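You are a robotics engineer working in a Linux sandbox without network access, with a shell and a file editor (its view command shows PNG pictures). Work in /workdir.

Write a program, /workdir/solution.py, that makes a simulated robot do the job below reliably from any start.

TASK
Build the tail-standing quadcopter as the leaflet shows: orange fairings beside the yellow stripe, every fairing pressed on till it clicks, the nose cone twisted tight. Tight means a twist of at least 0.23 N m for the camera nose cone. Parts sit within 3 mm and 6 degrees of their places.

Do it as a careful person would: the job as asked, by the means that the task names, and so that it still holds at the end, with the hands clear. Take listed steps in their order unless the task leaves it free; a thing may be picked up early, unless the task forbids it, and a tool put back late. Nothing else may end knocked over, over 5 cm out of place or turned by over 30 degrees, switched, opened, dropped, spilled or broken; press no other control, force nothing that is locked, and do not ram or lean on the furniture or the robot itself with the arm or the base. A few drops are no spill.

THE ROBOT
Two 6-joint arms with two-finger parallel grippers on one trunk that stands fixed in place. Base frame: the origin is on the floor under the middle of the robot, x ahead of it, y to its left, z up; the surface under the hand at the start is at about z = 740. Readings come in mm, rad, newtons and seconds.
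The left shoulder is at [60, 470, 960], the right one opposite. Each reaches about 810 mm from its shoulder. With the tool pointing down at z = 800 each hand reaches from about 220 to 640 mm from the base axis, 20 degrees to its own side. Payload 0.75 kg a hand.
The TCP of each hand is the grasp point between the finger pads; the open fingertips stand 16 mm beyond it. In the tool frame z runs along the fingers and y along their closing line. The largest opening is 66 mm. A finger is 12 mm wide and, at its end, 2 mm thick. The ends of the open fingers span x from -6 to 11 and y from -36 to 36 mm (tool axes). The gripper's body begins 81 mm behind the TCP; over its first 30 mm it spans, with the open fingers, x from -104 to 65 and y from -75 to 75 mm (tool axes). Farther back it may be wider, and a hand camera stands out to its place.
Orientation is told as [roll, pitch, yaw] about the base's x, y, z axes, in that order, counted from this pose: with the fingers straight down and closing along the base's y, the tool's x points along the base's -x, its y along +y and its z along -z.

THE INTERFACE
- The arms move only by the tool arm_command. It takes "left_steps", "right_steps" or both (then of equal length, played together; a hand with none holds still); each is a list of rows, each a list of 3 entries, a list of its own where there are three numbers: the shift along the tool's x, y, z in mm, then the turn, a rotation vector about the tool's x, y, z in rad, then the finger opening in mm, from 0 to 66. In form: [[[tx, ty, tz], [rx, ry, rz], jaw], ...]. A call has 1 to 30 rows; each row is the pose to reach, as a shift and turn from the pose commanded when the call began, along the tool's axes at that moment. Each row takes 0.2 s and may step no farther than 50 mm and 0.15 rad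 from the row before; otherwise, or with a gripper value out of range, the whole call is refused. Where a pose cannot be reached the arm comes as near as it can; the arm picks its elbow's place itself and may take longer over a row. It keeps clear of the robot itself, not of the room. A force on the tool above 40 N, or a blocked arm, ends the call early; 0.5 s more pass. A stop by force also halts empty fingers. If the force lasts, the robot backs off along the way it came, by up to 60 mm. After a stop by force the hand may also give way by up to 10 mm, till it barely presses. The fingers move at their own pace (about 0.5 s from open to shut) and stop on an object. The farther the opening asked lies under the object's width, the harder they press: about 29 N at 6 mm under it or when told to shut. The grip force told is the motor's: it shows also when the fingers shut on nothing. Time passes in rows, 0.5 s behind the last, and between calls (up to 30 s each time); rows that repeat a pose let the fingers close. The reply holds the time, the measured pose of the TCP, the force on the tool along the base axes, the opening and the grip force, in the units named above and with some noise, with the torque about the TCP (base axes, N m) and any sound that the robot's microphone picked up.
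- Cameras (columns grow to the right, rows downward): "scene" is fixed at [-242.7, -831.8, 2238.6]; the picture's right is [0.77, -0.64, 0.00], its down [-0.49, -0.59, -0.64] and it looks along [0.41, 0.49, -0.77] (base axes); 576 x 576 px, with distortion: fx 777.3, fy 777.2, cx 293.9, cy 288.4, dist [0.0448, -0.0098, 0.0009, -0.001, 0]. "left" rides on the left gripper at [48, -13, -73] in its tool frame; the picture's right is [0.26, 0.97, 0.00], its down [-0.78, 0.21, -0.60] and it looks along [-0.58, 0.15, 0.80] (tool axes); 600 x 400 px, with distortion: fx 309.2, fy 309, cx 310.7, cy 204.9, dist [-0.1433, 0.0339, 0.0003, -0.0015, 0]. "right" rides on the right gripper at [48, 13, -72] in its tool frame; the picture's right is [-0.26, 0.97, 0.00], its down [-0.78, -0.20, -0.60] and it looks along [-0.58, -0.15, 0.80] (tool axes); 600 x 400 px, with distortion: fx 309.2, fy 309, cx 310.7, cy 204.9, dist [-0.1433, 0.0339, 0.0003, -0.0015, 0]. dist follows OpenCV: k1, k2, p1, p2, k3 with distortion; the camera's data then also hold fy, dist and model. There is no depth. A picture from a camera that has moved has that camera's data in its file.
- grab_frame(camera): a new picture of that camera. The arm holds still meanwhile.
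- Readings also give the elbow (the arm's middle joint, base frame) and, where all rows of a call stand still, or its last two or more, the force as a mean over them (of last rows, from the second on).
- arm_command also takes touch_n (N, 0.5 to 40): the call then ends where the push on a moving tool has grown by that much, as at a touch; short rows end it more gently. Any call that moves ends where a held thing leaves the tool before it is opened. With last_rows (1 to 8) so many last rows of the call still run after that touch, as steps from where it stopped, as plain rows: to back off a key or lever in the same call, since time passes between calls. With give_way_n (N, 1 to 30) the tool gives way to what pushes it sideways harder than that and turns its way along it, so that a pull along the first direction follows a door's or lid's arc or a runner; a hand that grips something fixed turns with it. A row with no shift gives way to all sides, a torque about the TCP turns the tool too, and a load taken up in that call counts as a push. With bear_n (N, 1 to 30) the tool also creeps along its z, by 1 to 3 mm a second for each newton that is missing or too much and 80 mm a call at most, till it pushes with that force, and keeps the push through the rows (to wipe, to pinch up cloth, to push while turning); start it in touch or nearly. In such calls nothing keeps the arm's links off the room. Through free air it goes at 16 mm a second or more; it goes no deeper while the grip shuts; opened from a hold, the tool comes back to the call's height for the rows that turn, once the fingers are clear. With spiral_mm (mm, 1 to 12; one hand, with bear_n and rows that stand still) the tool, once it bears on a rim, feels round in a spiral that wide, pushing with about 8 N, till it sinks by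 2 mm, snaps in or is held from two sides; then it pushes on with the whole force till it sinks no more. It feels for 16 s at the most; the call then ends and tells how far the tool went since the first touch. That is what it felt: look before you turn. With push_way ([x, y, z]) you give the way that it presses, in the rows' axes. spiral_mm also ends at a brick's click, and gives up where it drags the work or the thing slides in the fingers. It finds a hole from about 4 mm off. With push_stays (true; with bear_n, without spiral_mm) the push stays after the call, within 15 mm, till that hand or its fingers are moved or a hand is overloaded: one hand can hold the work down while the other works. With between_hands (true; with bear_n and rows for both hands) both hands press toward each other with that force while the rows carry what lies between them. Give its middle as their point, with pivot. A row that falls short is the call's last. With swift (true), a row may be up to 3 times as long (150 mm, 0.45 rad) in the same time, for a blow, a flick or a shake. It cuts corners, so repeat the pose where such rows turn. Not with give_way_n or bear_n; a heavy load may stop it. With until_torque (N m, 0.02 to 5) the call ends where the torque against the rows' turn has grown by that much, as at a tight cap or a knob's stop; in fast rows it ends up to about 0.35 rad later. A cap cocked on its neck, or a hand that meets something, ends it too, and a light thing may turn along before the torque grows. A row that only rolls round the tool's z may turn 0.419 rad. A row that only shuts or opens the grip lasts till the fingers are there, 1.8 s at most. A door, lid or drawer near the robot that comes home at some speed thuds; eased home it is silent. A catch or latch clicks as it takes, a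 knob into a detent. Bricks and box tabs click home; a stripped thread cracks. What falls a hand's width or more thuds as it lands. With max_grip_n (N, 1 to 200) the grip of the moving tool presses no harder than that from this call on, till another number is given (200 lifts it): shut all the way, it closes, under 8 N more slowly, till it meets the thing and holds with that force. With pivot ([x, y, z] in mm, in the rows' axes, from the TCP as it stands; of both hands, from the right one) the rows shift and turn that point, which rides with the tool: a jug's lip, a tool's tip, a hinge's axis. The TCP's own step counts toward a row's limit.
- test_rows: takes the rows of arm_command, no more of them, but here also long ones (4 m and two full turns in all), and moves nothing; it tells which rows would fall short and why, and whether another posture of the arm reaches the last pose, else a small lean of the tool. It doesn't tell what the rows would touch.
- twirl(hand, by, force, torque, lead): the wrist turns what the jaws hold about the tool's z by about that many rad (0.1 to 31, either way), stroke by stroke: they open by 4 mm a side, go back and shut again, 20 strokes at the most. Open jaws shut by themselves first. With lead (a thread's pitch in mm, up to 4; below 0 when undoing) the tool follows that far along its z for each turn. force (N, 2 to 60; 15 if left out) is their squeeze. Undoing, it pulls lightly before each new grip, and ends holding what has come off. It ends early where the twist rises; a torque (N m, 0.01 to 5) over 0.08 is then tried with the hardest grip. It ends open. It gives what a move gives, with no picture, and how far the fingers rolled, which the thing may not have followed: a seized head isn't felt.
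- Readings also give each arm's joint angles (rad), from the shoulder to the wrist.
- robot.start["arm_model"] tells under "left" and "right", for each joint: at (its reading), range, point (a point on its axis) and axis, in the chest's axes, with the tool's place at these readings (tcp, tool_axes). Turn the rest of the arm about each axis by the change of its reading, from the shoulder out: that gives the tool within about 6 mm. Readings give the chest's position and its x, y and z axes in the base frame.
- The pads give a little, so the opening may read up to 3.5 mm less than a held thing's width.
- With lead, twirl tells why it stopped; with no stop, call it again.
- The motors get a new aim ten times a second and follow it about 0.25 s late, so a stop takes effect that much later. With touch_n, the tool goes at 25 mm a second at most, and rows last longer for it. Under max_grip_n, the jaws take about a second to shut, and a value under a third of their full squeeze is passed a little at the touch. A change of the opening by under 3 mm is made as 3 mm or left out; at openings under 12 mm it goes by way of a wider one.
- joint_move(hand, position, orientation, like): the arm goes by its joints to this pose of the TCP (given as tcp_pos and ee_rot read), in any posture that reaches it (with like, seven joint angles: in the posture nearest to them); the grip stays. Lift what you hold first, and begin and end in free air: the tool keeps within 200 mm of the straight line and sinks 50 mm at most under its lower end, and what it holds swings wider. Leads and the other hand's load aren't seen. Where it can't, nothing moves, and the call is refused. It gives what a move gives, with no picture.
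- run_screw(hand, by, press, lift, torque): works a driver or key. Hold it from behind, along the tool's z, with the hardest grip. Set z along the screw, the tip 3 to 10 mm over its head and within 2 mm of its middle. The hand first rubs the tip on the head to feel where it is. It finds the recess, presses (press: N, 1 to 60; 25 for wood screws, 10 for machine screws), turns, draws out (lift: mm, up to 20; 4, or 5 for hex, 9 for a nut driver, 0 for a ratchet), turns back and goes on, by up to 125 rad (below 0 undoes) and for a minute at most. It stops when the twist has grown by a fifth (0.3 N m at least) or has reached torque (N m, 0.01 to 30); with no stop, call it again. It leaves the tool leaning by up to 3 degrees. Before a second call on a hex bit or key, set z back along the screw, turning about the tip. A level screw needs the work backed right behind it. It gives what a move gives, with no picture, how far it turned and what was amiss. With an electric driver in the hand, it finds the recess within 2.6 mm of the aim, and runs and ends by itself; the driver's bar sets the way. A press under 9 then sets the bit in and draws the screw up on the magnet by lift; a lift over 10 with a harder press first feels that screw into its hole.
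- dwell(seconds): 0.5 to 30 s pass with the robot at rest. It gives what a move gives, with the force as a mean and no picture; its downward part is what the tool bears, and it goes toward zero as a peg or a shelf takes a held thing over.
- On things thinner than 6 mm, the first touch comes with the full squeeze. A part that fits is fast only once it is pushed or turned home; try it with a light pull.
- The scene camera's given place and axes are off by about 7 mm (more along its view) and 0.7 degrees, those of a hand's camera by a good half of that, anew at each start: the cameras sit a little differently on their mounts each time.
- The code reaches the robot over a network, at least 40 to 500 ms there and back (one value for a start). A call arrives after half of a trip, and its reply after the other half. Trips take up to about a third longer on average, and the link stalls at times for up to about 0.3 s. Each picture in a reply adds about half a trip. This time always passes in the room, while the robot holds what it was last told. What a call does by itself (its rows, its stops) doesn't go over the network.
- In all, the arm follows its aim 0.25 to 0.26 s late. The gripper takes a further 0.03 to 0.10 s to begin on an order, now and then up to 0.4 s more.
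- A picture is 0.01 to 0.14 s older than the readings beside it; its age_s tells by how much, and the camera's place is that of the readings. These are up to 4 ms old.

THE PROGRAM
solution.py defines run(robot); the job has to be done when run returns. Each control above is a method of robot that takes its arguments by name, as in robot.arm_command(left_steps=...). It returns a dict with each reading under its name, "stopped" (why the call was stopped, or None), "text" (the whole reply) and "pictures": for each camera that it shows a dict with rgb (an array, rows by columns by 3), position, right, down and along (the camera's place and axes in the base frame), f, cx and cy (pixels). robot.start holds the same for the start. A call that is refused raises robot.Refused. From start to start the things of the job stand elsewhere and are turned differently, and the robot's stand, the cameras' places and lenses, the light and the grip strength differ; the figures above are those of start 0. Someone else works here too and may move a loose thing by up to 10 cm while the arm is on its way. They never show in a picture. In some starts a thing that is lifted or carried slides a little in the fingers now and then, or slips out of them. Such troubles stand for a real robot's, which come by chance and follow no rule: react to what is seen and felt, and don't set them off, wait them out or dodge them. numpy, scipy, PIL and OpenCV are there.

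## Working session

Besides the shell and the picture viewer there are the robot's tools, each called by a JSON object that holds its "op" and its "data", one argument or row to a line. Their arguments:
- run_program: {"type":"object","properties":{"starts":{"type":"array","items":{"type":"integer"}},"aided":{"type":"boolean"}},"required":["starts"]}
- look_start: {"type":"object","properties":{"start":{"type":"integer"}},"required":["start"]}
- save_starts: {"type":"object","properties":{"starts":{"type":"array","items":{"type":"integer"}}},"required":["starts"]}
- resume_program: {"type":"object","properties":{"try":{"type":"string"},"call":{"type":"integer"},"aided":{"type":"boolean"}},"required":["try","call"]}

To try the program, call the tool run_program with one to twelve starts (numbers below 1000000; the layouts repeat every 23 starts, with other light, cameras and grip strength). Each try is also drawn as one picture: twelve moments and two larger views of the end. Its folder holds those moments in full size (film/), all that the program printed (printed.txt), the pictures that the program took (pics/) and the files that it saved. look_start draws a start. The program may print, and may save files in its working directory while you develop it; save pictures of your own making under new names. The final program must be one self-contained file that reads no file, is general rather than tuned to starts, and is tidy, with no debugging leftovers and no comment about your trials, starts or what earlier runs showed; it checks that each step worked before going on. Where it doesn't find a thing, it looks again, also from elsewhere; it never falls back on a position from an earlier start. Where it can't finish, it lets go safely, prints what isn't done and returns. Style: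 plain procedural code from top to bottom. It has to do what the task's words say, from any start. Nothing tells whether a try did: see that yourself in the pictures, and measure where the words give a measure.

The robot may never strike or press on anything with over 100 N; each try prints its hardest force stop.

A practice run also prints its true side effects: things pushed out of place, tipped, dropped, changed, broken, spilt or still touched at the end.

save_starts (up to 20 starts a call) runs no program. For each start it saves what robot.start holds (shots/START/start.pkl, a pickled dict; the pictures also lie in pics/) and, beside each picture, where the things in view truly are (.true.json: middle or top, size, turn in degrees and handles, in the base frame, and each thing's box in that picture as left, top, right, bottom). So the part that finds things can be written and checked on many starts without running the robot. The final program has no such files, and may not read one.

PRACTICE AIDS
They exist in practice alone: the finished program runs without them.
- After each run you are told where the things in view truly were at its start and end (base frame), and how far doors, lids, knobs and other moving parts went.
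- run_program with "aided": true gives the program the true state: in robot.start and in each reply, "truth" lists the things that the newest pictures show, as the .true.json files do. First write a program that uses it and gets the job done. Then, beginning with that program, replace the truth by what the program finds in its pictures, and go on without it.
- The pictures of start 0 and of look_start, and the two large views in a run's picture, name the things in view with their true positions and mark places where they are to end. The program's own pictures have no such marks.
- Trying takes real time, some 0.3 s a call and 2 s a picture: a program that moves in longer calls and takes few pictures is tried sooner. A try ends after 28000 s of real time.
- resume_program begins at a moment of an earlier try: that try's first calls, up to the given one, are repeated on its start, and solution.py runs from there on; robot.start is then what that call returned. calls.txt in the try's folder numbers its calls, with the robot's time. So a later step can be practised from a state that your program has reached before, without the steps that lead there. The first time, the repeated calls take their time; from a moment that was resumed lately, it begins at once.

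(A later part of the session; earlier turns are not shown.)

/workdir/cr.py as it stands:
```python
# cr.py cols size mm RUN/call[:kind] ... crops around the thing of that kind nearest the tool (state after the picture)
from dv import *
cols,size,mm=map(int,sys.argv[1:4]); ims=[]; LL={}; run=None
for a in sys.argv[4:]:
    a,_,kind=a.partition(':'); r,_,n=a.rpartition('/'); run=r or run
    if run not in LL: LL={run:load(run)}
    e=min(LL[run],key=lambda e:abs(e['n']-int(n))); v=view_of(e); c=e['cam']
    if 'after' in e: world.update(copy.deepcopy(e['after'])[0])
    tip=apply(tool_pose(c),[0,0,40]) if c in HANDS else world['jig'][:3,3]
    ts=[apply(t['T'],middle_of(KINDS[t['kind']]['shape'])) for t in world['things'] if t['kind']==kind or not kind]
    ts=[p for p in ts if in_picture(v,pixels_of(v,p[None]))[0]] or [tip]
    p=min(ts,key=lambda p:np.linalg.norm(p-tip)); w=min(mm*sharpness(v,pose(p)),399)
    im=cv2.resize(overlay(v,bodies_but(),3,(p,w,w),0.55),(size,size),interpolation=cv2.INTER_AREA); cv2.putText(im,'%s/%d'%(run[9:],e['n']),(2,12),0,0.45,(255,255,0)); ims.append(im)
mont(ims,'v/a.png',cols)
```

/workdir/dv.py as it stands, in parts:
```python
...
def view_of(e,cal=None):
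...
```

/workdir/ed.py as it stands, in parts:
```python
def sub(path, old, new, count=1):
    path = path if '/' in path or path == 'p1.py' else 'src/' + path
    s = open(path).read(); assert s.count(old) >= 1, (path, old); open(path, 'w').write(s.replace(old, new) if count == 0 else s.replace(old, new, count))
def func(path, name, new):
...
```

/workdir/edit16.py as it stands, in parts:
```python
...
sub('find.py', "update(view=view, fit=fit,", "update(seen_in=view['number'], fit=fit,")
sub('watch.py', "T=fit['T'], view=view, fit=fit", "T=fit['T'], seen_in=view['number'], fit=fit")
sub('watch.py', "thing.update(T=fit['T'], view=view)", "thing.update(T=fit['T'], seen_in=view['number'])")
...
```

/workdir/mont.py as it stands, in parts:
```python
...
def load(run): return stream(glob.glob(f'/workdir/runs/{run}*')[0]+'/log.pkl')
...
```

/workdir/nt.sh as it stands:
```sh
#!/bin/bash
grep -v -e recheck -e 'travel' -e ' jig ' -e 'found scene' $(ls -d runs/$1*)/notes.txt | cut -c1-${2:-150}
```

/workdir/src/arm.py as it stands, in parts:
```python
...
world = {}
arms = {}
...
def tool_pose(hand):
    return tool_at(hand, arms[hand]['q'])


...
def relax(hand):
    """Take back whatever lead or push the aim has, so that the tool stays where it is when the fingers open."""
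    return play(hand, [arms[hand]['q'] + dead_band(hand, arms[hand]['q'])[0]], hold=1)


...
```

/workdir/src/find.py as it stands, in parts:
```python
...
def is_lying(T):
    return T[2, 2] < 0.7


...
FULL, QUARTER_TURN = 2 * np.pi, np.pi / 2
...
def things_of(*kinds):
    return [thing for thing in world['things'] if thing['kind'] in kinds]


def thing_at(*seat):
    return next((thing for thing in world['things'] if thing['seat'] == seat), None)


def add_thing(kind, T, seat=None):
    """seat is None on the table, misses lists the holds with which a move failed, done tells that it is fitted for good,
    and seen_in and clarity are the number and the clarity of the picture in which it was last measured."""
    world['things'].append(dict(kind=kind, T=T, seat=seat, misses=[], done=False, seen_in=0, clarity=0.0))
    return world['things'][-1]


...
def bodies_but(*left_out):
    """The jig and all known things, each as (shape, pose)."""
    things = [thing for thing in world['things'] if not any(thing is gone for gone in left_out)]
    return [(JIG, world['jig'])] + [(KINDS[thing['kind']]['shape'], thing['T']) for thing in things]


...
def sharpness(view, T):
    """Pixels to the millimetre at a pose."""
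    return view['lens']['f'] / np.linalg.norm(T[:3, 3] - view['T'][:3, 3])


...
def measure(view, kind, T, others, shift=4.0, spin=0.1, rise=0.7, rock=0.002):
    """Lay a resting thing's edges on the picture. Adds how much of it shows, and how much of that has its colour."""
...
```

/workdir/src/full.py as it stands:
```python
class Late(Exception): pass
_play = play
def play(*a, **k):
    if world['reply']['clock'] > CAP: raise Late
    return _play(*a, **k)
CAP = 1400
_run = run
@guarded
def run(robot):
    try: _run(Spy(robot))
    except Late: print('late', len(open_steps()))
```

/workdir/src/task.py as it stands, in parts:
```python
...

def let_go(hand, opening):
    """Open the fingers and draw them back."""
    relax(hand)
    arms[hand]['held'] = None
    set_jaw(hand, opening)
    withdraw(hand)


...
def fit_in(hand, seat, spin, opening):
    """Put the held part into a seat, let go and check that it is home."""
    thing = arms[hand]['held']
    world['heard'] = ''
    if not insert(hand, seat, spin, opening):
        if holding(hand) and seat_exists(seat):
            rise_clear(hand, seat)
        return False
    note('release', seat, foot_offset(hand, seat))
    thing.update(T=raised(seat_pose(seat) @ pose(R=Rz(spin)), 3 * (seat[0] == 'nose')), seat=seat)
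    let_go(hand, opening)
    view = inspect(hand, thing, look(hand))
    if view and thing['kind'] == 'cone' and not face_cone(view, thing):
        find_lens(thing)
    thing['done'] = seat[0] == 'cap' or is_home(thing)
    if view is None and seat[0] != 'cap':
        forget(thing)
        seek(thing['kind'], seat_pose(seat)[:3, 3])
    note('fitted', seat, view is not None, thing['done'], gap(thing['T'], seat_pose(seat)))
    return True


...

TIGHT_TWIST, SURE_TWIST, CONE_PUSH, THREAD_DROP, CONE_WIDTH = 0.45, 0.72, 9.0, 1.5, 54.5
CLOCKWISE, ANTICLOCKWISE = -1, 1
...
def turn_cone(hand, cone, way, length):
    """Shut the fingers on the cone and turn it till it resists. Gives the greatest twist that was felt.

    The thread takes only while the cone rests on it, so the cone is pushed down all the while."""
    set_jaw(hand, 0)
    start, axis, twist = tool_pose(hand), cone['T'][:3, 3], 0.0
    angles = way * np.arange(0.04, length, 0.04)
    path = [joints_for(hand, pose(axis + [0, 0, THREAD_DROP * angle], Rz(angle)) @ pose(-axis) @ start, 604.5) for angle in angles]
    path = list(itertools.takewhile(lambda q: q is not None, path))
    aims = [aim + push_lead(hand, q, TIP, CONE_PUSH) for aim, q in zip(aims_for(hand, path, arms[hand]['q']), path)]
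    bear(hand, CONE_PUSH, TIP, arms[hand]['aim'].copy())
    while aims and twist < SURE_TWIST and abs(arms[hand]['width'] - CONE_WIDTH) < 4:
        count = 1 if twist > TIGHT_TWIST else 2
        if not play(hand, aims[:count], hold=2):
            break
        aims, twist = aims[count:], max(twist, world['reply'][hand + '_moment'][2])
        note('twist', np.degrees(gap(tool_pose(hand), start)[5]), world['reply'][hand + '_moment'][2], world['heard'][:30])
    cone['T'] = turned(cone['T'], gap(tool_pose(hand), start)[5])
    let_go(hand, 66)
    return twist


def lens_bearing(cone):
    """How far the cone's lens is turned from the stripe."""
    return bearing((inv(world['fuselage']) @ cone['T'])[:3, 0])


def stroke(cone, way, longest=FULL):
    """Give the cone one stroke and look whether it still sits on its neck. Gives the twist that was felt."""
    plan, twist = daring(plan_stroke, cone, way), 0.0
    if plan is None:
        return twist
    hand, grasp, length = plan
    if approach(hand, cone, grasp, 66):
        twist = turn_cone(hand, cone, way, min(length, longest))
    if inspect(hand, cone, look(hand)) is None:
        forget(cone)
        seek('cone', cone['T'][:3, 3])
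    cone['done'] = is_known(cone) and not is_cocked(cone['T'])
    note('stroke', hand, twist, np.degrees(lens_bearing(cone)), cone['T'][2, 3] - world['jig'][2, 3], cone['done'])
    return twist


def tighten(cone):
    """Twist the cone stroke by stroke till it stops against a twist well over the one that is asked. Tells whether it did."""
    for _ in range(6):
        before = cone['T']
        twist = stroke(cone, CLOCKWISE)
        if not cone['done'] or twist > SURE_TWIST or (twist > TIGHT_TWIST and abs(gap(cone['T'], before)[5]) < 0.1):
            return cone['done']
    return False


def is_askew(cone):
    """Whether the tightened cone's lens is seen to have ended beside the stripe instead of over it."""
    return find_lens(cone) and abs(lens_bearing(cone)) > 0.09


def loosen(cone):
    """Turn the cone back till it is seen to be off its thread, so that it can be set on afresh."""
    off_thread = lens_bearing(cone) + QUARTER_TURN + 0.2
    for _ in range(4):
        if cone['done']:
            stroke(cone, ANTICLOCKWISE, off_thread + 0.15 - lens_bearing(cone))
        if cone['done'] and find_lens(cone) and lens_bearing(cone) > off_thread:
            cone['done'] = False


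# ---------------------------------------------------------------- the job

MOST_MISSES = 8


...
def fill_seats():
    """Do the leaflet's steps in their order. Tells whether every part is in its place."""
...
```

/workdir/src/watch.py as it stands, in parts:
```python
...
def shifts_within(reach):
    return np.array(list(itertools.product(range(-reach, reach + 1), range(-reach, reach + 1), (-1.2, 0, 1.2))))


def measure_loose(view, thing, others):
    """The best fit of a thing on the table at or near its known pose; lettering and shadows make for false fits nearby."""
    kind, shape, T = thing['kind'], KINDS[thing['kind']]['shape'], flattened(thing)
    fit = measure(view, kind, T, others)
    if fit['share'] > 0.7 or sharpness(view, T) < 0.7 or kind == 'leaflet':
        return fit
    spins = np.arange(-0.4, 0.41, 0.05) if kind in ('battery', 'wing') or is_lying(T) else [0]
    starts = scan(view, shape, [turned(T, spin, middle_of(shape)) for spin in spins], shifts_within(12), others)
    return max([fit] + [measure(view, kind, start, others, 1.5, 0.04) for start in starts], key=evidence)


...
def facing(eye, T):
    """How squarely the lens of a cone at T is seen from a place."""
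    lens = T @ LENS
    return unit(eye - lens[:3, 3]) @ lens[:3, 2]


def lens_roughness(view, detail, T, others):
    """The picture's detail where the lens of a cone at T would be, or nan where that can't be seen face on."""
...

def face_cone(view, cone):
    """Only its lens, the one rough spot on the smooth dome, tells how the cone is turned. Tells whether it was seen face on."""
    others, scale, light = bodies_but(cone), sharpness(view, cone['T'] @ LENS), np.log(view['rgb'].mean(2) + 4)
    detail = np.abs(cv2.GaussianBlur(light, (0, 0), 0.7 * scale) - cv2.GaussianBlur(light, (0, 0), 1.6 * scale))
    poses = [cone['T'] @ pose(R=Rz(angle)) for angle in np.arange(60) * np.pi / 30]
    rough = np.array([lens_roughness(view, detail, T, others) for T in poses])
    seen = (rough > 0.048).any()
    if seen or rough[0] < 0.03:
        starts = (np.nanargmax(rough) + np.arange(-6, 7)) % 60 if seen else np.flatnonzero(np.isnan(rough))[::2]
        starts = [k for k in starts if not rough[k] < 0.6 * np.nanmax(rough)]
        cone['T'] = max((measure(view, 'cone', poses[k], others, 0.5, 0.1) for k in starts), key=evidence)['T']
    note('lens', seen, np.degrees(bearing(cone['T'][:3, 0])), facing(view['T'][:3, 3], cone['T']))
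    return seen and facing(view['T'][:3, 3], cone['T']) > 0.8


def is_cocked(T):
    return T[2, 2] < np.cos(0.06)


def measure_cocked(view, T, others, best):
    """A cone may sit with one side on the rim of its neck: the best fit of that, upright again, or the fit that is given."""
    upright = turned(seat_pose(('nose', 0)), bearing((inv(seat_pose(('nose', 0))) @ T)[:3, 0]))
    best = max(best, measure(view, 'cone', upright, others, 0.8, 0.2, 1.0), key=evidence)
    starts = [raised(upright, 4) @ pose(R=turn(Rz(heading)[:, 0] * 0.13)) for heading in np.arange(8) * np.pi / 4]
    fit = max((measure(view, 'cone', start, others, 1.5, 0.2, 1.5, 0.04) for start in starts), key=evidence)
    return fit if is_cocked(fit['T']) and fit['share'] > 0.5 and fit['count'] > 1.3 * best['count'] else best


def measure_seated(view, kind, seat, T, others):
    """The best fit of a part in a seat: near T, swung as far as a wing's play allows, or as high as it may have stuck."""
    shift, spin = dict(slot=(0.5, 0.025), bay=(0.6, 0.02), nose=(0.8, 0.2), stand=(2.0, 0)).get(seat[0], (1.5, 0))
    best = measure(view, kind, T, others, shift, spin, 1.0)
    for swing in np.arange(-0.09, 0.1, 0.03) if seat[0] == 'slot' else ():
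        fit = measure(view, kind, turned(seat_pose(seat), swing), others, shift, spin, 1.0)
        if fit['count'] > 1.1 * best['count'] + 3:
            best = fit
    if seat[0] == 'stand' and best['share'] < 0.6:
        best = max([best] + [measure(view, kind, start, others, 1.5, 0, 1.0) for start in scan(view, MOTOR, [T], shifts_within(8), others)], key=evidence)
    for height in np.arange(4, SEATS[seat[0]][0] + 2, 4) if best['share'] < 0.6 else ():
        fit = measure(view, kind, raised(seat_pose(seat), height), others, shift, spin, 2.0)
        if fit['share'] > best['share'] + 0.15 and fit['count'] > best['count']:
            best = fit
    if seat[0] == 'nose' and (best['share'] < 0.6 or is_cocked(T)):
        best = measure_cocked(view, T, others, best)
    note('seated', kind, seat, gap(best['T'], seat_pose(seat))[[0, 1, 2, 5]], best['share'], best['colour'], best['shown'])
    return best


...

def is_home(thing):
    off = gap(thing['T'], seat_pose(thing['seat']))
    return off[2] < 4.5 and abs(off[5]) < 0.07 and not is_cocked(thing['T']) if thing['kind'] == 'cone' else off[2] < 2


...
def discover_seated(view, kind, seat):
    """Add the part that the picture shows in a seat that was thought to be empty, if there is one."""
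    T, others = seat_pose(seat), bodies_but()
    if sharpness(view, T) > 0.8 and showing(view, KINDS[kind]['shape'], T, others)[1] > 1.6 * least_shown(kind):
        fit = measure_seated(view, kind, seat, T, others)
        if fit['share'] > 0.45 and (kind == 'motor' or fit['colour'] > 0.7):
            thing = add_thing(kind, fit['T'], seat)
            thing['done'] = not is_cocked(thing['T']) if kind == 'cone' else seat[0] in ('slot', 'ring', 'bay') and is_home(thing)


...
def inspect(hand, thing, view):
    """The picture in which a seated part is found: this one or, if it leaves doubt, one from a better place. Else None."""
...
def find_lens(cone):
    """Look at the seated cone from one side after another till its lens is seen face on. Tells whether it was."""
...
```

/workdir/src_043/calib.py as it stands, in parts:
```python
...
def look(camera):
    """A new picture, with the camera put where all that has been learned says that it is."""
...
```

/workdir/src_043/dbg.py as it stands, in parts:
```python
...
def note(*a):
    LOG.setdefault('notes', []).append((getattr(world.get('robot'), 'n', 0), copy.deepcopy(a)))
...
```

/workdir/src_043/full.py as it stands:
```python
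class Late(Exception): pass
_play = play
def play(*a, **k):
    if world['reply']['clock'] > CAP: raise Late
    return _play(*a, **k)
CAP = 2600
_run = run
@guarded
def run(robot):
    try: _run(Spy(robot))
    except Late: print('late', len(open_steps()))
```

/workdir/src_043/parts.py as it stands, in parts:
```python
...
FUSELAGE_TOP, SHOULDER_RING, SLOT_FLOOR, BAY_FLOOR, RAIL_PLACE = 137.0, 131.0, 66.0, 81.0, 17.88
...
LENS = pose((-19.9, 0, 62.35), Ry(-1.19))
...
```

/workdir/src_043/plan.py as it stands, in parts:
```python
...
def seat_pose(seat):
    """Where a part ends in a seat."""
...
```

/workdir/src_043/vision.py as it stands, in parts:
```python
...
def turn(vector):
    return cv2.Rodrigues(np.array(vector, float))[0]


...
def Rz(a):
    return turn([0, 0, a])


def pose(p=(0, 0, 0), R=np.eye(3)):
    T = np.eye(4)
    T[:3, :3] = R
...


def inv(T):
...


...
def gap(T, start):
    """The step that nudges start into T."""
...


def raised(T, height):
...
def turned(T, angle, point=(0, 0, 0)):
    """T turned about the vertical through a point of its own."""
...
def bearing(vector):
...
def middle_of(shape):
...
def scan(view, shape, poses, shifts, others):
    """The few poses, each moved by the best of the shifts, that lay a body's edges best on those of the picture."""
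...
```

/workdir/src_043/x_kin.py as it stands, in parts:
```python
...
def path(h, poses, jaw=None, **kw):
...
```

```bash
cd /workdir
cat > t_ed.py <<'EOF'
from ed import *
func('watch.py', 'face_cone', '''
def face_cone(view, cone):
    """Only its lens, the one rough spot on the smooth dome, tells how the cone is turned. Tells whether it was seen face on.

    A turn that was measured face on gives way to a poorer measurement only if the lens is seen not to be there."""
    others, scale, light = bodies_but(cone), sharpness(view, cone['T'] @ LENS), np.log(view['rgb'].mean(2) + 4)
    detail = np.abs(cv2.GaussianBlur(light, (0, 0), 0.7 * scale) - cv2.GaussianBlur(light, (0, 0), 1.6 * scale))
    poses = [cone['T'] @ pose(R=Rz(angle)) for angle in np.arange(60) * np.pi / 30]
    rough = np.array([lens_roughness(view, detail, T, others) for T in poses])
    seen, absent = (rough > 0.048).any(), rough[0] < 0.03
    if not (seen or absent):
        return False
    starts = (np.nanargmax(rough) + np.arange(-6, 7)) % 60 if seen else np.flatnonzero(np.isnan(rough))[::2]
    starts = [k for k in starts if not rough[k] < 0.6 * np.nanmax(rough)]
    T = max((measure(view, 'cone', poses[k], others, 0.5, 0.1) for k in starts), key=evidence)['T']
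    faced = seen and facing(view['T'][:3, 3], T) > 0.8
    if faced or absent or not cone['faced']:
        cone.update(T=T, faced=faced)
    note('lens', seen, np.degrees(bearing(T[:3, 0])), facing(view['T'][:3, 3], T))
    return faced
''')
sub('find.py', """    and seen_in and clarity are the number and the clarity of the picture in which it was last measured.\"\"\"
    world['things'].append(dict(kind=kind, T=T, seat=seat, misses=[], done=False, seen_in=0, clarity=0.0))""",
"""    seen_in and clarity are the number and the clarity of the picture in which it was last measured,
    and faced tells that a cone's turn is known from seeing its lens face on.\"\"\"
    world['things'].append(dict(kind=kind, T=T, seat=seat, misses=[], done=False, seen_in=0, clarity=0.0, faced=False))""")
sub('watch.py', """    fit = measure(view, kind, T, others)
    if fit['share'] > 0.7 or""", """    spin = 0.005 if kind == 'cone' and not is_lying(T) else 0.1
    fit = measure(view, kind, T, others, 4.0, spin)
    if fit['share'] > 0.7 or""")
sub('watch.py', """    spins = np.arange(-0.4, 0.41, 0.05) if kind in ('battery', 'wing') or is_lying(T) else [0]
    starts = scan(view, shape, [turned(T, spin, middle_of(shape)) for spin in spins], shifts_within(12), others)
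    return max([fit] + [measure(view, kind, start, others, 1.5, 0.04) for start in starts], key=evidence)""",
"""    angles = np.arange(-0.4, 0.41, 0.05) if kind in ('battery', 'wing') or is_lying(T) else [0]
    starts = scan(view, shape, [turned(T, angle, middle_of(shape)) for angle in angles], shifts_within(12), others)
    return max([fit] + [measure(view, kind, start, others, 1.5, 0.4 * spin) for start in starts], key=evidence)""")
sub('watch.py', "nose=(0.8, 0.2)", "nose=(0.8, 0.005)")
func('watch.py', 'measure_cocked', '''
def measure_cone(view, T, others):
    """The best fit of the cone on its neck, turned as at T: upright or, if that is clearly better, cocked on the neck's rim."""
    upright = raised(world['fuselage'], SHOULDER_RING) @ pose(R=Rz(bearing((inv(world['fuselage']) @ T)[:3, 0])))
    best = max((measure(view, 'cone', raised(upright, height), others, 0.8, 0.005, 1.0) for height in (0.5, 2.5)), key=evidence)
    if best['share'] > 0.6:
        return best
    starts = [raised(upright, 4) @ pose(R=turn(Rz(heading)[:, 0] * 0.13)) for heading in np.arange(8) * np.pi / 4]
    fit = max((measure(view, 'cone', start, others, 1.5, 0.005, 1.5, 0.04) for start in starts + [T]), key=evidence)
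    return fit if is_cocked(fit['T']) and fit['share'] > 0.45 and fit['count'] > 1.3 * best['count'] else best
''')
sub('watch.py', """    if seat[0] == 'nose' and (best['share'] < 0.6 or is_cocked(T)):
        best = measure_cocked(view, T, others, best)
""", "")
sub('watch.py', """    shift, spin = dict(slot=(0.5, 0.025), bay=(0.6, 0.02), nose=(0.8, 0.005), stand""", """    if kind == 'cone':
        best = measure_cone(view, T, others)
        note('seated', kind, seat, gap(best['T'], seat_pose(seat)), best['share'], best['colour'], best['shown'])
        return best
    shift, spin = dict(slot=(0.5, 0.025), bay=(0.6, 0.02), stand""")
func('watch.py', 'is_home', '''
def is_home(thing):
    return not is_cocked(thing['T']) if thing['kind'] == 'cone' else gap(thing['T'], seat_pose(thing['seat']))[2] < 2
''')
sub('watch.py', "thing['done'] = not is_cocked(thing['T']) if kind == 'cone' else seat[0] in ('slot', 'ring', 'bay') and is_home(thing)",
    "thing['done'] = seat[0] not in ('stand', 'cap') and is_home(thing)")

sub('task.py', """    let_go(hand, opening)
    view = inspect(hand, thing, look(hand))
    if view and thing['kind'] == 'cone' and not face_cone(view, thing):
        find_lens(thing)
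""", """    if seat[0] == 'nose':
        turn_cone(hand, thing, CLOCKWISE, FIRST_TURN)
    let_go(hand, opening)
    view = inspect(hand, thing, look(hand))
""")
sub('task.py', '''    """Put the held part into a seat, let go and check that it is home."""''',
 '''    """Put the held part into a seat, let go and check that it is home. The cone is first turned onto its thread."""''')
sub('task.py', """    cone['T'] = turned(cone['T'], gap(tool_pose(hand), start)[5])
    let_go(hand, 66)
""", """    cone.update(T=turned(cone['T'], gap(tool_pose(hand), start)[5]), faced=False)
""")
sub('task.py', """    The thread takes only while the cone rests on it, so the cone is pushed down all the while.\"\"\"""",
 """    The cone is pushed down all the while, so that it stays on its neck where the thread doesn't hold it.\"\"\"""")
sub('task.py', """        twist = turn_cone(hand, cone, way, min(length, longest))
""", """        twist = turn_cone(hand, cone, way, min(length, longest))
        let_go(hand, 66)
""")
sub('task.py', "TIGHT_TWIST, SURE_TWIST, CONE_PUSH, THREAD_DROP, CONE_WIDTH = 0.45, 0.72, 9.0, 1.5, 54.5",
"""# Readings of the twist, in N m; the joints' friction makes up to 0.2 of them.
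TIGHT_TWIST, SURE_TWIST = 0.45, 0.72
CONE_WIDTH, CONE_PUSH, THREAD_DROP, FIRST_TURN, UNDOING_TURN = 54.5, 7.0, 1.5, 0.3, 2.0""")
func('task.py', 'tighten', '''
def tighten(cone):
    """Twist the cone stroke by stroke till it stops against a twist well over the one that is asked. Tells whether it did."""
    for _ in range(6):
        before = cone['T']
        twist = stroke(cone, CLOCKWISE)
        if not cone['done']:
            break
        if twist > TIGHT_TWIST:
            find_lens(cone)
            if twist > SURE_TWIST or abs(gap(cone['T'], before)[5]) < 0.1:
                return True
    return False
''')
func('task.py', 'is_askew', '''
def is_askew(cone):
    """Whether the tightened cone's lens has ended beside the stripe instead of over it."""
    return abs(lens_bearing(cone)) > (0.09 if cone['faced'] else 0.5)
''')
func('task.py', 'loosen', '''
def loosen(cone):
    """Turn the cone back till it is well off its thread, so that it can be lifted alone and set on afresh."""
    tight, undone = dict(cone), 0.0
    for _ in range(5):
        before = cone['T']
        stroke(cone, ANTICLOCKWISE, max(UNDOING_TURN + 0.1 - undone, 0.4))
        undone += gap(cone['T'], before)[5]
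        if cone['done'] and undone > UNDOING_TURN:
            measured = find_lens(cone) and tight['faced']
            cone['done'] = measured and abs(gap(cone['T'], tight['T'])[5]) < QUARTER_TURN + 0.2
        if not cone['done']:
            return
''')
EOF
python3 t_ed.py; cat > q26.py <<'EOF'
from dv import *
ims=[]
for run in sorted(os.path.basename(d) for a in sys.argv[1:] for d in glob.glob('runs/'+a+'*') if os.path.exists(d+'/log.pkl')):
    ns=[int(l.split()[0]) for l in open('runs/%s/notes.txt'%run) if 'seated cone' in l]
    if not ns: continue
    out=[]
    for k,e in enumerate(load(run)):
        if e['n'] not in ns or e['cam']=='scene' or 'after' not in e: continue
        v=view_of(e); world.update(copy.deepcopy(e['after'])[0])
        if not things_of('cone'): continue
        cone=things_of('cone')[0]
        if cone['seat']!=('nose',0): continue
        o=bodies_but(cone)
        for err in (0,0.3):
            f=measure_cone(v,turned(cone['T'],err),o)
            out.append((f['share'],is_cocked(f['T']),e['n']))
    print(run,len(out),'min share %.2f'%min(o[0] for o in out),'low',sum(o[0]<0.4 for o in out),'cocked',[o[2] for o in out if o[1]])
EOF
python3 q26.py 040 042 043
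```

```text
040_start138 16 min share 0.52 low 0 cocked []
040_start140 14 min share 0.55 low 0 cocked []
040_start142 14 min share 0.48 low 0 cocked []
040_start148 14 min share 0.48 low 0 cocked []
040_start151 16 min share 0.44 low 0 cocked []
040_start153 32 min share 0.40 low 1 cocked []
040_start159 16 min share 0.58 low 0 cocked []
042_start166 14 min share 0.52 low 0 cocked []
042_start167 14 min share 0.43 low 0 cocked []
042_start168 16 min share 0.52 low 0 cocked []
042_start169 16 min share 0.57 low 0 cocked []
043_start185 14 min share 0.56 low 0 cocked []
043_start187 14 min share 0.50 low 0 cocked []
043_start193 14 min share 0.52 low 0 cocked []
043_start195 18 min share 0.43 low 0 cocked []
043_start196 16 min share 0.49 low 0 cocked []
043_start198 84 min share 0.26 low 2 cocked [883, 883, 885, 885, 887, 887, 889, 889, 892, 892, 894, 894, 896, 896, 899, 899, 903, 903, 905, 905, 907, 907, 910, 910, 914, 914, 916, 916, 918, 918, 921, 921, 923, 923, 944, 944, 946, 946, 950, 950, 953, 953, 956, 956, 959, 959, 962, 962, 965, 965, 968, 968, 971, 971]
043_start200 14 min share 0.52 low 0 cocked []
043_start201 14 min share 0.54 low 0 cocked []
043_start202 18 min share 0.35 low 2 cocked []
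043_start203 14 min share 0.48 low 0 cocked []
```

```bash
cd /workdir; cat > t_ed.py <<'EOF'
from ed import *
sub('watch.py', """        best = measure_cone(view, T, others)
        note('seated', kind, seat, gap(best['T'], seat_pose(seat)), best['share'], best['colour'], best['shown'])
        return best
""", """        return measure_cone(view, T, others)
""")
sub('watch.py', """    note('seated', kind, seat, gap(best['T'], seat_pose(seat))[[0, 1, 2, 5]], best['share'], best['colour'], best['shown'])
""", "")
open('src/dbg.py', 'a').write('''_measure_seated = measure_seated
def measure_seated(view, kind, seat, T, others):
    best = _measure_seated(view, kind, seat, T, others)
    note('seated', kind, seat, gap(best['T'], seat_pose(seat))[[0, 1, 2, 5]], best['share'], best['colour'], best['shown'], 'COCKED' * is_cocked(best['T']))
    return best
''')
EOF
python3 t_ed.py; sed -i "s/'COCKED' \* is_cocked(best\['T'\])/'COCKED' * int(is_cocked(best['T']))/" src/dbg.py; cat > src/e44.py <<'EOF'

_steps = steps
def steps(): return _steps()[-1:]
VARIANTS = [0, 0.07, 0, 0.035, 0, 0.15]
NOW = [0]
_turn_cone = turn_cone
def turn_cone(hand, cone, way, length):
    if arms[hand]['held'] and NOW[0]:
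        a = tool_pose(hand)
        _turn_cone(hand, cone, ANTICLOCKWISE, NOW[0] + 0.02); relax(hand); note('jolted', np.degrees(gap(tool_pose(hand), a)[5]))
    return _turn_cone(hand, cone, way, length)
def build():
    seed = int(abs(world['jig'][0, 3]) * 1000) % 6
    for cycle in range(9):
        NOW[0] = VARIANTS[(seed + cycle) % 6]
        if not fill_seats(): return ['fill']
        cone = thing_at('nose', 0)
        tight = tighten(cone)
        note('RESULT', NOW[0], tight, cone['faced'], np.degrees(lens_bearing(cone)))
        if tight: loosen(cone)
    return []
EOF
./mk.sh dbg.py e44.py full.py; python3 lint.py | grep -v "unused local"
```

```text
unused: ['D', 'checkpoint', 'finger_shape', 'os', 'restore', 'sys', 'tag', 'truth']
```

{"op": "run_program", "data": {
  "starts": [213,214,215,216,217,218]
}}

```text
start 213: the program ran to its end; ended at 1402 s after 804 calls; force stops 0; side effects: ts nose is still touched; ts nose does not stay where it was left; picture: runs/045_start213/film.png
truly, at the start (base frame, mm): wing middle [440.0, 158.0, 772.0], turned -28.0 degrees; wing motor middle [366.0, -152.0, 771.0], turned 20.0 degrees; wing middle [437.0, 233.0, 772.0], turned -1.0 degrees; wing motor middle [384.0, -202.0, 771.0], turned 20.0 degrees; wing middle [554.0, 243.0, 772.0], turned -9.0 degrees; wing motor middle [403.0, -253.0, 771.0], turned 20.0 degrees; wing middle [543.0, 391.0, 772.0], turned 28.0 degrees; wing motor middle [422.0, -304.0, 771.0], turned 20.0 degrees; blue battery middle [680.0, -55.0, 777.0], turned -67.0 degrees; white fairing middle [569.0, -222.0, 761.0], turned 29.0 degrees; white fairing middle [500.0, -263.0, 761.0], turned -18.0 degrees; orange fairing middle [633.0, -112.0, 761.0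], turned 31.0 degrees; orange fairing middle [585.0, -321.0, 761.0], turned 37.0 degrees; camera nose cone middle [678.0, -189.0, 778.0], turned -73.0 degrees; motor stand middle [394.0, -228.0, 759.0], turned -70.0 degrees; striped fuselage middle [525.0, 0.0, 812.0], turned -90.0 degrees
truly, at the end (base frame, mm): wing middle [440.0, 158.0, 772.0], turned -28.0 degrees; wing middle [437.0, 233.0, 772.0], turned -1.0 degrees; wing motor middle [384.0, -202.0, 771.0], turned 20.0 degrees; wing middle [554.0, 243.0, 772.0], turned -9.0 degrees; wing motor middle [403.0, -253.0, 771.0], turned 20.0 degrees; wing middle [543.0, 391.0, 772.0], turned 28.0 degrees; wing motor middle [422.0, -304.0, 771.0], turned 20.0 degrees; blue battery middle [680.0, -55.0, 777.0], turned -67.0 degrees; white fairing middle [569.0, -222.0, 761.0], turned 29.0 degrees; white fairing middle [500.0, -263.0, 761.0], turned -18.0 degrees; orange fairing middle [633.0, -112.0, 761.0], turned 31.0 degrees; orange fairing middle [585.0, -321.0, 761.0], turned 37.0 degrees; camera nose cone middle [525.0, 0.0, 917.0], turned -1.0 degrees; striped fuselage middle [525.0, 0.0, 812.0], turned -90.0 degrees; motor stand middle [394.0, -228.0, 759.0], turned -70.0 degrees; leaflet middle [761.0, 206.0, 873.0], turned -99.0 degrees
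late 1
real 1651 {'joint_move': 2, 'arm_command': 1432, 'grab_frame': 166, 'dwell': 4}
MB 152 cpu 45

start 214: the program ran to its end; ended at 1401 s after 661 calls; force stops 0; side effects: ts nose is still touched; picture: runs/045_start214/film.png
truly, at the start (base frame, mm): wing middle [568.0, 129.0, 772.0], turned -24.0 degrees; wing motor middle [452.0, -129.0, 771.0], turned -22.0 degrees; wing middle [428.0, 209.0, 772.0], turned -9.0 degrees; wing motor middle [432.0, -179.0, 771.0], turned -22.0 degrees; wing middle [430.0, 287.0, 772.0], turned 19.0 degrees; wing motor middle [412.0, -229.0, 771.0], turned -22.0 degrees; wing middle [599.0, 374.0, 772.0], turned -7.0 degrees; wing motor middle [391.0, -279.0, 771.0], turned -22.0 degrees; blue battery middle [662.0, -153.0, 777.0], turned -15.0 degrees; white fairing middle [528.0, -246.0, 761.0], turned -4.0 degrees; white fairing middle [498.0, -364.0, 761.0], turned -8.0 degrees; orange fairing middle [574.0, -153.0, 761.0], turned -2.0 degrees; orange fairing middle [536.0, -302.0, 761.0], turned 15.0 degrees; camera nose cone middle [649.0, -291.0, 778.0], turned -70.0 degrees; striped fuselage middle [525.0, 0.0, 812.0], turned -90.0 degrees; motor stand middle [422.0, -204.0, 759.0], turned -112.0 degrees
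truly, at the end (base frame, mm): wing middle [568.0, 129.0, 772.0], turned -24.0 degrees; wing motor middle [452.0, -129.0, 771.0], turned -22.0 degrees; wing middle [428.0, 209.0, 772.0], turned -9.0 degrees; wing motor middle [432.0, -179.0, 771.0], turned -22.0 degrees; wing middle [430.0, 287.0, 772.0], turned 19.0 degrees; wing motor middle [412.0, -229.0, 771.0], turned -22.0 degrees; wing middle [599.0, 374.0, 772.0], turned -7.0 degrees; wing motor middle [391.0, -279.0, 771.0], turned -22.0 degrees; blue battery middle [662.0, -153.0, 777.0], turned -15.0 degrees; white fairing middle [528.0, -246.0, 761.0], turned -4.0 degrees; white fairing middle [498.0, -364.0, 761.0], turned -8.0 degrees; orange fairing middle [574.0, -153.0, 761.0], turned -2.0 degrees; orange fairing middle [536.0, -302.0, 761.0], turned 15.0 degrees; camera nose cone middle [525.0, 0.0, 912.0], turned -6.0 degrees; striped fuselage middle [525.0, 0.0, 812.0], turned -90.0 degrees; motor stand middle [422.0, -204.0, 759.0], turned -112.0 degrees
late 1
real 1584 {'joint_move': 2, 'arm_command': 1368, 'grab_frame': 166, 'dwell': 5}
MB 153 cpu 39

start 215: the program ran to its end; ended at 1404 s after 787 calls; force stops 0; side effects: none; picture: runs/045_start215/film.png
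truly, at the start (base frame, mm): wing middle [437.0, 128.0, 772.0], turned -13.0 degrees; wing motor middle [417.0, -146.0, 771.0], turned -2.0 degrees; wing middle [521.0, 229.0, 772.0], turned -21.0 degrees; wing motor middle [415.0, -200.0, 771.0], turned -2.0 degrees; wing middle [446.0, 296.0, 772.0], turned 2.0 degrees; wing motor middle [413.0, -254.0, 771.0], turned -2.0 degrees; wing middle [526.0, 404.0, 772.0], turned -10.0 degrees; wing motor middle [411.0, -308.0, 771.0], turned -2.0 degrees; blue battery middle [641.0, -121.0, 777.0], turned -55.0 degrees; white fairing middle [605.0, -233.0, 761.0], turned -13.0 degrees; white fairing middle [584.0, -405.0, 761.0], turned -28.0 degrees; orange fairing middle [511.0, -179.0, 761.0], turned 30.0 degrees; orange fairing middle [601.0, -327.0, 761.0], turned -30.0 degrees; camera nose cone middle [738.0, -232.0, 778.0], turned -129.0 degrees; motor stand middle [414.0, -227.0, 759.0], turned -92.0 degrees; striped fuselage middle [525.0, 0.0, 812.0], turned -90.0 degrees
truly, at the end (base frame, mm): wing middle [437.0, 128.0, 772.0], turned -13.0 degrees; wing motor middle [417.0, -146.0, 771.0], turned -2.0 degrees; wing middle [521.0, 229.0, 772.0], turned -21.0 degrees; wing motor middle [415.0, -200.0, 771.0], turned -2.0 degrees; wing middle [446.0, 296.0, 772.0], turned 2.0 degrees; wing motor middle [413.0, -254.0, 771.0], turned -2.0 degrees; wing middle [526.0, 404.0, 772.0], turned -10.0 degrees; wing motor middle [411.0, -308.0, 771.0], turned -2.0 degrees; blue battery middle [641.0, -121.0, 777.0], turned -55.0 degrees; white fairing middle [605.0, -233.0, 761.0], turned -13.0 degrees; white fairing middle [584.0, -405.0, 761.0], turned -28.0 degrees; orange fairing middle [511.0, -179.0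, 761.0], turned 30.0 degrees; orange fairing middle [601.0, -327.0, 761.0], turned -30.0 degrees; camera nose cone middle [525.0, 0.0, 912.0], turned 28.0 degrees
late 0
real 1674 {'joint_move': 1, 'arm_command': 1473, 'grab_frame': 146, 'dwell': 6}
MB 150 cpu 42

start 216: the program ran to its end; ended at 1402 s after 801 calls; force stops 0; side effects: none; picture: runs/045_start216/film.png
truly, at the start (base frame, mm): wing middle [547.0, 124.0, 772.0], turned -3.0 degrees; wing motor middle [347.0, -91.0, 771.0], turned 18.0 degrees; wing middle [634.0, 211.0, 772.0], turned -13.0 degrees; wing motor middle [363.0, -142.0, 771.0], turned 18.0 degrees; wing middle [554.0, 297.0, 772.0], turned 14.0 degrees; wing motor middle [380.0, -194.0, 771.0], turned 18.0 degrees; wing middle [516.0, 413.0, 772.0], turned 26.0 degrees; wing motor middle [396.0, -245.0, 771.0], turned 18.0 degrees; blue battery middle [685.0, -176.0, 777.0], turned -63.0 degrees; white fairing middle [470.0, -224.0, 761.0], turned 1.0 degrees; white fairing middle [590.0, -372.0, 761.0], turned 9.0 degrees; orange fairing middle [645.0, -105.0, 761.0], turned 7.0 degrees; orange fairing middle [540.0, -293.0, 761.0], turned 15.0 degrees; camera nose cone middle [683.0, -249.0, 778.0], turned -107.0 degrees; striped fuselage middle [525.0, 0.0, 812.0], turned -90.0 degrees; motor stand middle [371.0, -168.0, 759.0], turned -72.0 degrees
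truly, at the end (base frame, mm): wing middle [547.0, 124.0, 772.0], turned -3.0 degrees; wing motor middle [347.0, -91.0, 771.0], turned 18.0 degrees; wing middle [634.0, 211.0, 772.0], turned -13.0 degrees; wing motor middle [363.0, -142.0, 771.0], turned 18.0 degrees; wing middle [554.0, 297.0, 772.0], turned 14.0 degrees; wing motor middle [380.0, -194.0, 771.0], turned 18.0 degrees; wing middle [516.0, 413.0, 772.0], turned 26.0 degrees; wing motor middle [396.0, -245.0, 771.0], turned 18.0 degrees; blue battery middle [685.0, -176.0, 777.0], turned -63.0 degrees; white fairing middle [470.0, -224.0, 761.0], turned 1.0 degrees; white fairing middle [590.0, -372.0, 761.0], turned 9.0 degrees; orange fairing middle [645.0, -105.0, 761.0], turned 7.0 degrees; orange fairing middle [540.0, -293.0, 761.0], turned 15.0 degrees; camera nose cone middle [525.0, 0.0, 912.0], turned -11.0 degrees; striped fuselage middle [525.0, 0.0, 812.0], turned -90.0 degrees; motor stand middle [371.0, -168.0, 759.0], turned -72.0 degrees
late 0
real 1714 {'joint_move': 1, 'arm_command': 1476, 'grab_frame': 173, 'dwell': 7}
MB 155 cpu 52

start 217: the program ran to its end; ended at 1400 s after 821 calls; force stops 0; side effects: ts nose is still touched; picture: runs/045_start217/film.png
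truly, at the start (base frame, mm): wing middle [599.0, 149.0, 772.0], turned 15.0 degrees; wing motor middle [427.0, -219.0, 771.0], turned -18.0 degrees; wing middle [429.0, 264.0, 772.0], turned -26.0 degrees; wing motor middle [410.0, -271.0, 771.0], turned -18.0 degrees; wing middle [612.0, 235.0, 772.0], turned 34.0 degrees; wing motor middle [394.0, -322.0, 771.0], turned -18.0 degrees; wing middle [541.0, 383.0, 772.0], turned -10.0 degrees; wing motor middle [377.0, -374.0, 771.0], turned -18.0 degrees; blue battery middle [704.0, -122.0, 777.0], turned -55.0 degrees; white fairing middle [512.0, -146.0, 761.0], turned 29.0 degrees; white fairing middle [512.0, -258.0, 761.0], turned -14.0 degrees; orange fairing middle [576.0, -147.0, 761.0], turned -14.0 degrees; orange fairing middle [585.0, -248.0, 761.0], turned 22.0 degrees; camera nose cone middle [713.0, -216.0, 778.0], turned -93.0 degrees; striped fuselage middle [525.0, 0.0, 812.0], turned -90.0 degrees; motor stand middle [402.0, -296.0, 759.0], turned -108.0 degrees
truly, at the end (base frame, mm): wing middle [599.0, 149.0, 772.0], turned 15.0 degrees; wing motor middle [427.0, -219.0, 771.0], turned -18.0 degrees; wing middle [429.0, 264.0, 772.0], turned -26.0 degrees; wing motor middle [410.0, -271.0, 771.0], turned -18.0 degrees; wing middle [612.0, 235.0, 772.0], turned 34.0 degrees; wing motor middle [394.0, -322.0, 771.0], turned -18.0 degrees; wing middle [541.0, 383.0, 772.0], turned -10.0 degrees; wing motor middle [377.0, -374.0, 771.0], turned -18.0 degrees; blue battery middle [704.0, -122.0, 777.0], turned -55.0 degrees; white fairing middle [512.0, -146.0, 761.0], turned 29.0 degrees; white fairing middle [512.0, -258.0, 761.0], turned -14.0 degrees; orange fairing middle [576.0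, -147.0, 761.0], turned -14.0 degrees; orange fairing middle [585.0, -248.0, 761.0], turned 22.0 degrees; camera nose cone middle [525.0, 0.0, 912.0], turned -13.0 degrees; striped fuselage middle [525.0, 0.0, 812.0], turned -90.0 degrees; leaflet middle [781.0, 201.0, 873.0], turned -88.0 degrees
late 0
real 1665 {'joint_move': 1, 'arm_command': 1445, 'grab_frame': 162, 'dwell': 5}
MB 151 cpu 48

start 218: the program ran to its end; ended at 1404 s after 796 calls; force stops 0; side effects: none; picture: runs/045_start218/film.png
truly, at the start (base frame, mm): wing middle [521.0, 138.0, 772.0], turned -27.0 degrees; wing motor middle [466.0, -140.0, 771.0], turned 6.0 degrees; wing middle [490.0, 229.0, 772.0], turned -7.0 degrees; wing motor middle [472.0, -194.0, 771.0], turned 6.0 degrees; wing middle [511.0, 310.0, 772.0], turned -7.0 degrees; wing motor middle [478.0, -248.0, 771.0], turned 6.0 degrees; wing middle [561.0, 397.0, 772.0], turned -10.0 degrees; wing motor middle [484.0, -301.0, 771.0], turned 6.0 degrees; blue battery middle [674.0, -160.0, 777.0], turned -42.0 degrees; white fairing middle [595.0, -237.0, 761.0], turned 22.0 degrees; white fairing middle [651.0, -359.0, 761.0], turned -31.0 degrees; orange fairing middle [607.0, -154.0, 761.0], turned -22.0 degrees; orange fairing middle [555.0, -311.0, 761.0], turned -17.0 degrees; camera nose cone middle [668.0, -280.0, 778.0], turned -87.0 degrees; striped fuselage middle [525.0, 0.0, 812.0], turned -90.0 degrees
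truly, at the end (base frame, mm): wing middle [521.0, 138.0, 772.0], turned -27.0 degrees; wing motor middle [466.0, -140.0, 771.0], turned 6.0 degrees; wing middle [490.0, 229.0, 772.0], turned -7.0 degrees; wing motor middle [472.0, -194.0, 771.0], turned 6.0 degrees; wing middle [511.0, 310.0, 772.0], turned -7.0 degrees; wing motor middle [478.0, -248.0, 771.0], turned 6.0 degrees; wing middle [561.0, 397.0, 772.0], turned -10.0 degrees; wing motor middle [484.0, -301.0, 771.0], turned 6.0 degrees; blue battery middle [674.0, -160.0, 777.0], turned -42.0 degrees; white fairing middle [595.0, -237.0, 761.0], turned 22.0 degrees; white fairing middle [651.0, -359.0, 761.0], turned -31.0 degrees; orange fairing middle [607.0, -154.0, 761.0], turned -22.0 degrees; orange fairing middle [555.0, -311.0, 761.0], turned -17.0 degrees; camera nose cone middle [525.0, 0.0, 912.0], turned 25.0 degrees; striped fuselage middle [525.0, 0.0, 812.0], turned -89.0 degrees; motor stand middle [475.0, -221.0, 759.0], turned -84.0 degrees
late 1
real 1639 {'joint_move': 1, 'arm_command': 1426, 'grab_frame': 158, 'dwell': 4}
MB 154 cpu 47
```

```bash
cd /workdir; for s in 213 214 215 216 217 218; do echo == $s; ./nt.sh 045_start$s | grep -E "RESULT|jolted|!!|LOST|COCKED|probe|fitted" | awk '{ if ($2=="probe") printf "p%s ", $7; else if ($2=="fitted") printf "%s%s ", $4,$5; else if ($2=="jolted") printf "jolt %s ", $3; else print}' | cut -c1-120; done; ./nt.sh 045_start213 | grep stroke | head -12
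```

```text
== 213
p4.6] p2.3] jolt 4.09 TrueTrue 161 RESULT 0.07 True True 1.32
p3.0] TrueTrue 297 RESULT 0 True True -0.78
p2.8] jolt 2.47 TrueTrue 441 RESULT 0.04 True True -2.47
p3.0] TrueTrue 582 RESULT 0 True True -0.35
p3.0] jolt 8.60 TrueTrue 724 RESULT 0.15 True True 0.75
== 214
p5.1] p2.9] TrueTrue 141 RESULT 0 True True 0.98
p3.1] jolt 8.22 TrueTrue 286 RESULT 0.15 True True -1.98
p5.5] p2.7] TrueTrue 432 RESULT 0 True True -0.30
p2.8] jolt 4.21 TrueTrue 576 RESULT 0.07 True True -0.98
p4.8] p3.5] 
== 215
p2.8] jolt 3.96 TrueTrue 147 RESULT 0.07 True True 4.95
p3.2] TrueTrue 280 RESULT 0 True True 0.10
p3.0] jolt 2.19 TrueTrue 432 RESULT 0.04 True True -3.29
p3.1] TrueTrue 580 RESULT 0 True True -3.68
p2.9] jolt 8.31 TrueTrue 728 RESULT 0.15 True True -0.12
== 216
p5.0] p3.7] TrueTrue 158 RESULT 0 True True -0.04
p2.9] jolt 4.34 TrueTrue 293 RESULT 0.07 True True -1.49
p2.4] TrueTrue 427 RESULT 0 True True -0.20
p5.7] p2.9] jolt 2.39 TrueTrue 570 RESULT 0.04 True True -0.39
p2.4] TrueTrue 711 RESULT 0 True True -0.25
763 seated cone (nose,0) [1.2 -2.7 3.9 0.5] 0.82 0.98 0.98 COCKED
765 seated cone (nose,0) [1.2 -2.5 3.4 0.5] 0.85 0.85 0.97 COCKED
767 seated cone (nose,0) [0.9 -2.2 3.9 0.5] 0.86 0.97 0.97 COCKED
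p2.4] jolt 7.28 TrueTrue 
== 217
p2.7] TrueTrue 129 RESULT 0 True True -0.40
p3.2] jolt 8.05 TrueTrue 273 RESULT 0.15 True True 0.92
p5.2] p3.1] TrueTrue 422 RESULT 0 True True 0.51
p2.9] jolt 3.66 TrueTrue 562 RESULT 0.07 True True 0.68
p5.7] p2.9] TrueTrue 708 RESULT 0 True True 0.40
p6.0] p2.9] jolt 2.36 TrueTrue 
== 218
p3.0] TrueTrue 135 RESULT 0 True True 0.74
p5.6] p3.1] jolt 8.10 TrueTrue 294 RESULT 0.15 True True -1.81
p2.9] TrueTrue 438 RESULT 0 True True -1.21
p3.1] jolt 4.25 TrueTrue 584 RESULT 0.07 True True -2.50
p5.4] p3.1] TrueTrue 736 RESULT 0 True True -2.59
139 stroke right 0.20 19.18 131.25 True
157 stroke right 0.83 -2.12 131.30 True
189 stroke right 0.00 60.48 132.85 True
214 stroke right 0.00 120.18 133.72 True
275 stroke right 0.23 14.72 131.41 True
293 stroke right 0.95 -2.43 131.54 True
325 stroke right 0.00 59.06 133.06 True
352 stroke right 0.00 118.81 133.68 True
416 stroke right 0.21 16.51 131.02 True
437 stroke right 1.13 -4.95 131.28 True
469 stroke right 0.00 57.39 132.97 True
496 stroke right 0.00 117.09 133.70 True
```

```bash
cd /workdir; cp -r src src_045; for s in 185 187 193 195 196 200 201 202 203; do echo "== $s $(grep CP runs/043_start$s/notes.txt | tail -1) moves $(grep -c MOVE runs/043_start$s/notes.txt) probes $(grep -c probe runs/043_start$s/notes.txt)"; ./nt.sh 043_start$s | grep -E "!!|LOST|not |replan|held up|gone|reconsid|set aside|no station|fitted.*False" | grep -v "heard: snap\|heard: click" | cut -c1-110; done
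```

```text
== 185 638 CP 0 open 1180.10 moves 19 probes 21
406 gone white [297.2 1.7 739.8] 1.12
406 not sighted white
== 187 539 CP 0 open 1060.40 moves 18 probes 16
422 gone orange [640.9 -409.8 740.0] 1.77
422 not sighted orange
== 193 637 CP 0 open 1461.70 moves 21 probes 20
530 replan orange [-1.7 -1.6 0.12 0.00 0.00 0.00] inf
536 reconsidered orange [-3.2 -13.1 44.0 0.7 -2.8 -0.02]
536 replan orange [-4.0 -13.8 44.8 0.7 -2.8 -0.02] inf
541 gone orange [641.0 -114.3 783.5] 1.45
541 not sighted orange
== 195 588 CP 0 open 1051.60 moves 18 probes 18
150 gone wing [460.3 317.4 740.5] 1.00
150 not sighted wing
== 196 600 CP 0 open 1117.60 moves 19 probes 17
== 200 547 CP 0 open 1086.80 moves 17 probes 16
== 201 564 CP 0 open 1022.00 moves 18 probes 18
375 !!  left hand out of reach, approached as far as the arm can: row 2 (row 2: joint 2 at its end (1 is at th
404 !!  left hand out of reach, approached as far as the arm can: row 3 (row 3: joint 2 at its end (1 is at th
533 replan cone [-0.4 0.12 0.9 0.00 0.00 0.6] inf
== 202 569 CP 0 open 1076.60 moves 19 probes 16
139 replan wing [0.01 3.6 -0.9 0.00 -0.00 -0.03] inf
== 203 652 CP 0 open 1382.70 moves 22 probes 22
79 gone wing [404.9 121.7 740.0] 1.21
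79 not sighted wing
612 replan cone [0.10 0.07 0.05 -0.00 0.00 -0.01] inf
```

```bash
cd /workdir; ./nt.sh 043_start193 | awk '$1>=524 && $1<=560' | cut -c1-130; python3 cr.py 4 300 120 043_start193/530:orange 536:orange 541:orange 544:orange
```

```text
527 seated orange (cap,1) [1.2 0.9 -2.0 -0.4] 1.00 1.00 0.70
527 fitted (cap,1) True True [1.2 0.9 -2.0 -0.00 -0.00 -0.4]
528 CP 3 open 1218.70
528 MOVE orange right (cap,2) 1.10 40.00 [646.6 -98.9 738.5]
530 replan orange [-1.7 -1.6 0.12 0.00 0.00 0.00] inf
532 CP 3 open 1230.60
532 MOVE orange right (cap,2) 2.29 46.00 [644.9 -100.5 738.6]
536 reconsidered orange [-3.2 -13.1 44.0 0.7 -2.8 -0.02]
536 replan orange [-4.0 -13.8 44.8 0.7 -2.8 -0.02] inf
538 CP 3 open 1242.80
538 MOVE orange right (table,335,95,60,z-0.1) 6.05 120.00 [641.0 -114.3 783.5]
541 gone orange [641.0 -114.3 783.5] 1.45
541 found right orange [643.6 -101.2 740.0] [-0.00 -0.00 1.0] 1.75 0.94
541 not sighted orange
543 CP 3 open 1264.70
543 MOVE orange right (cap,2) 1.77 40.00 [643.6 -101.2 740.0]
550 hover 2 [-0.02 0.4 -0.3]
551 gripped orange right 33.60 32.80
553 held orange [-0.20 -0.3 0.9 0.01 -0.00 0.00] 0.94 61.42
555 held orange [-0.4 -0.5 0.08 -0.00 0.01 -0.00] 0.91 59.32
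555 seated motor (ring,2) [0.7 -0.10 0.4 0.13] 0.65 0.98 0.34
560 hover 3 [0.02 -0.3 -0.3]
```

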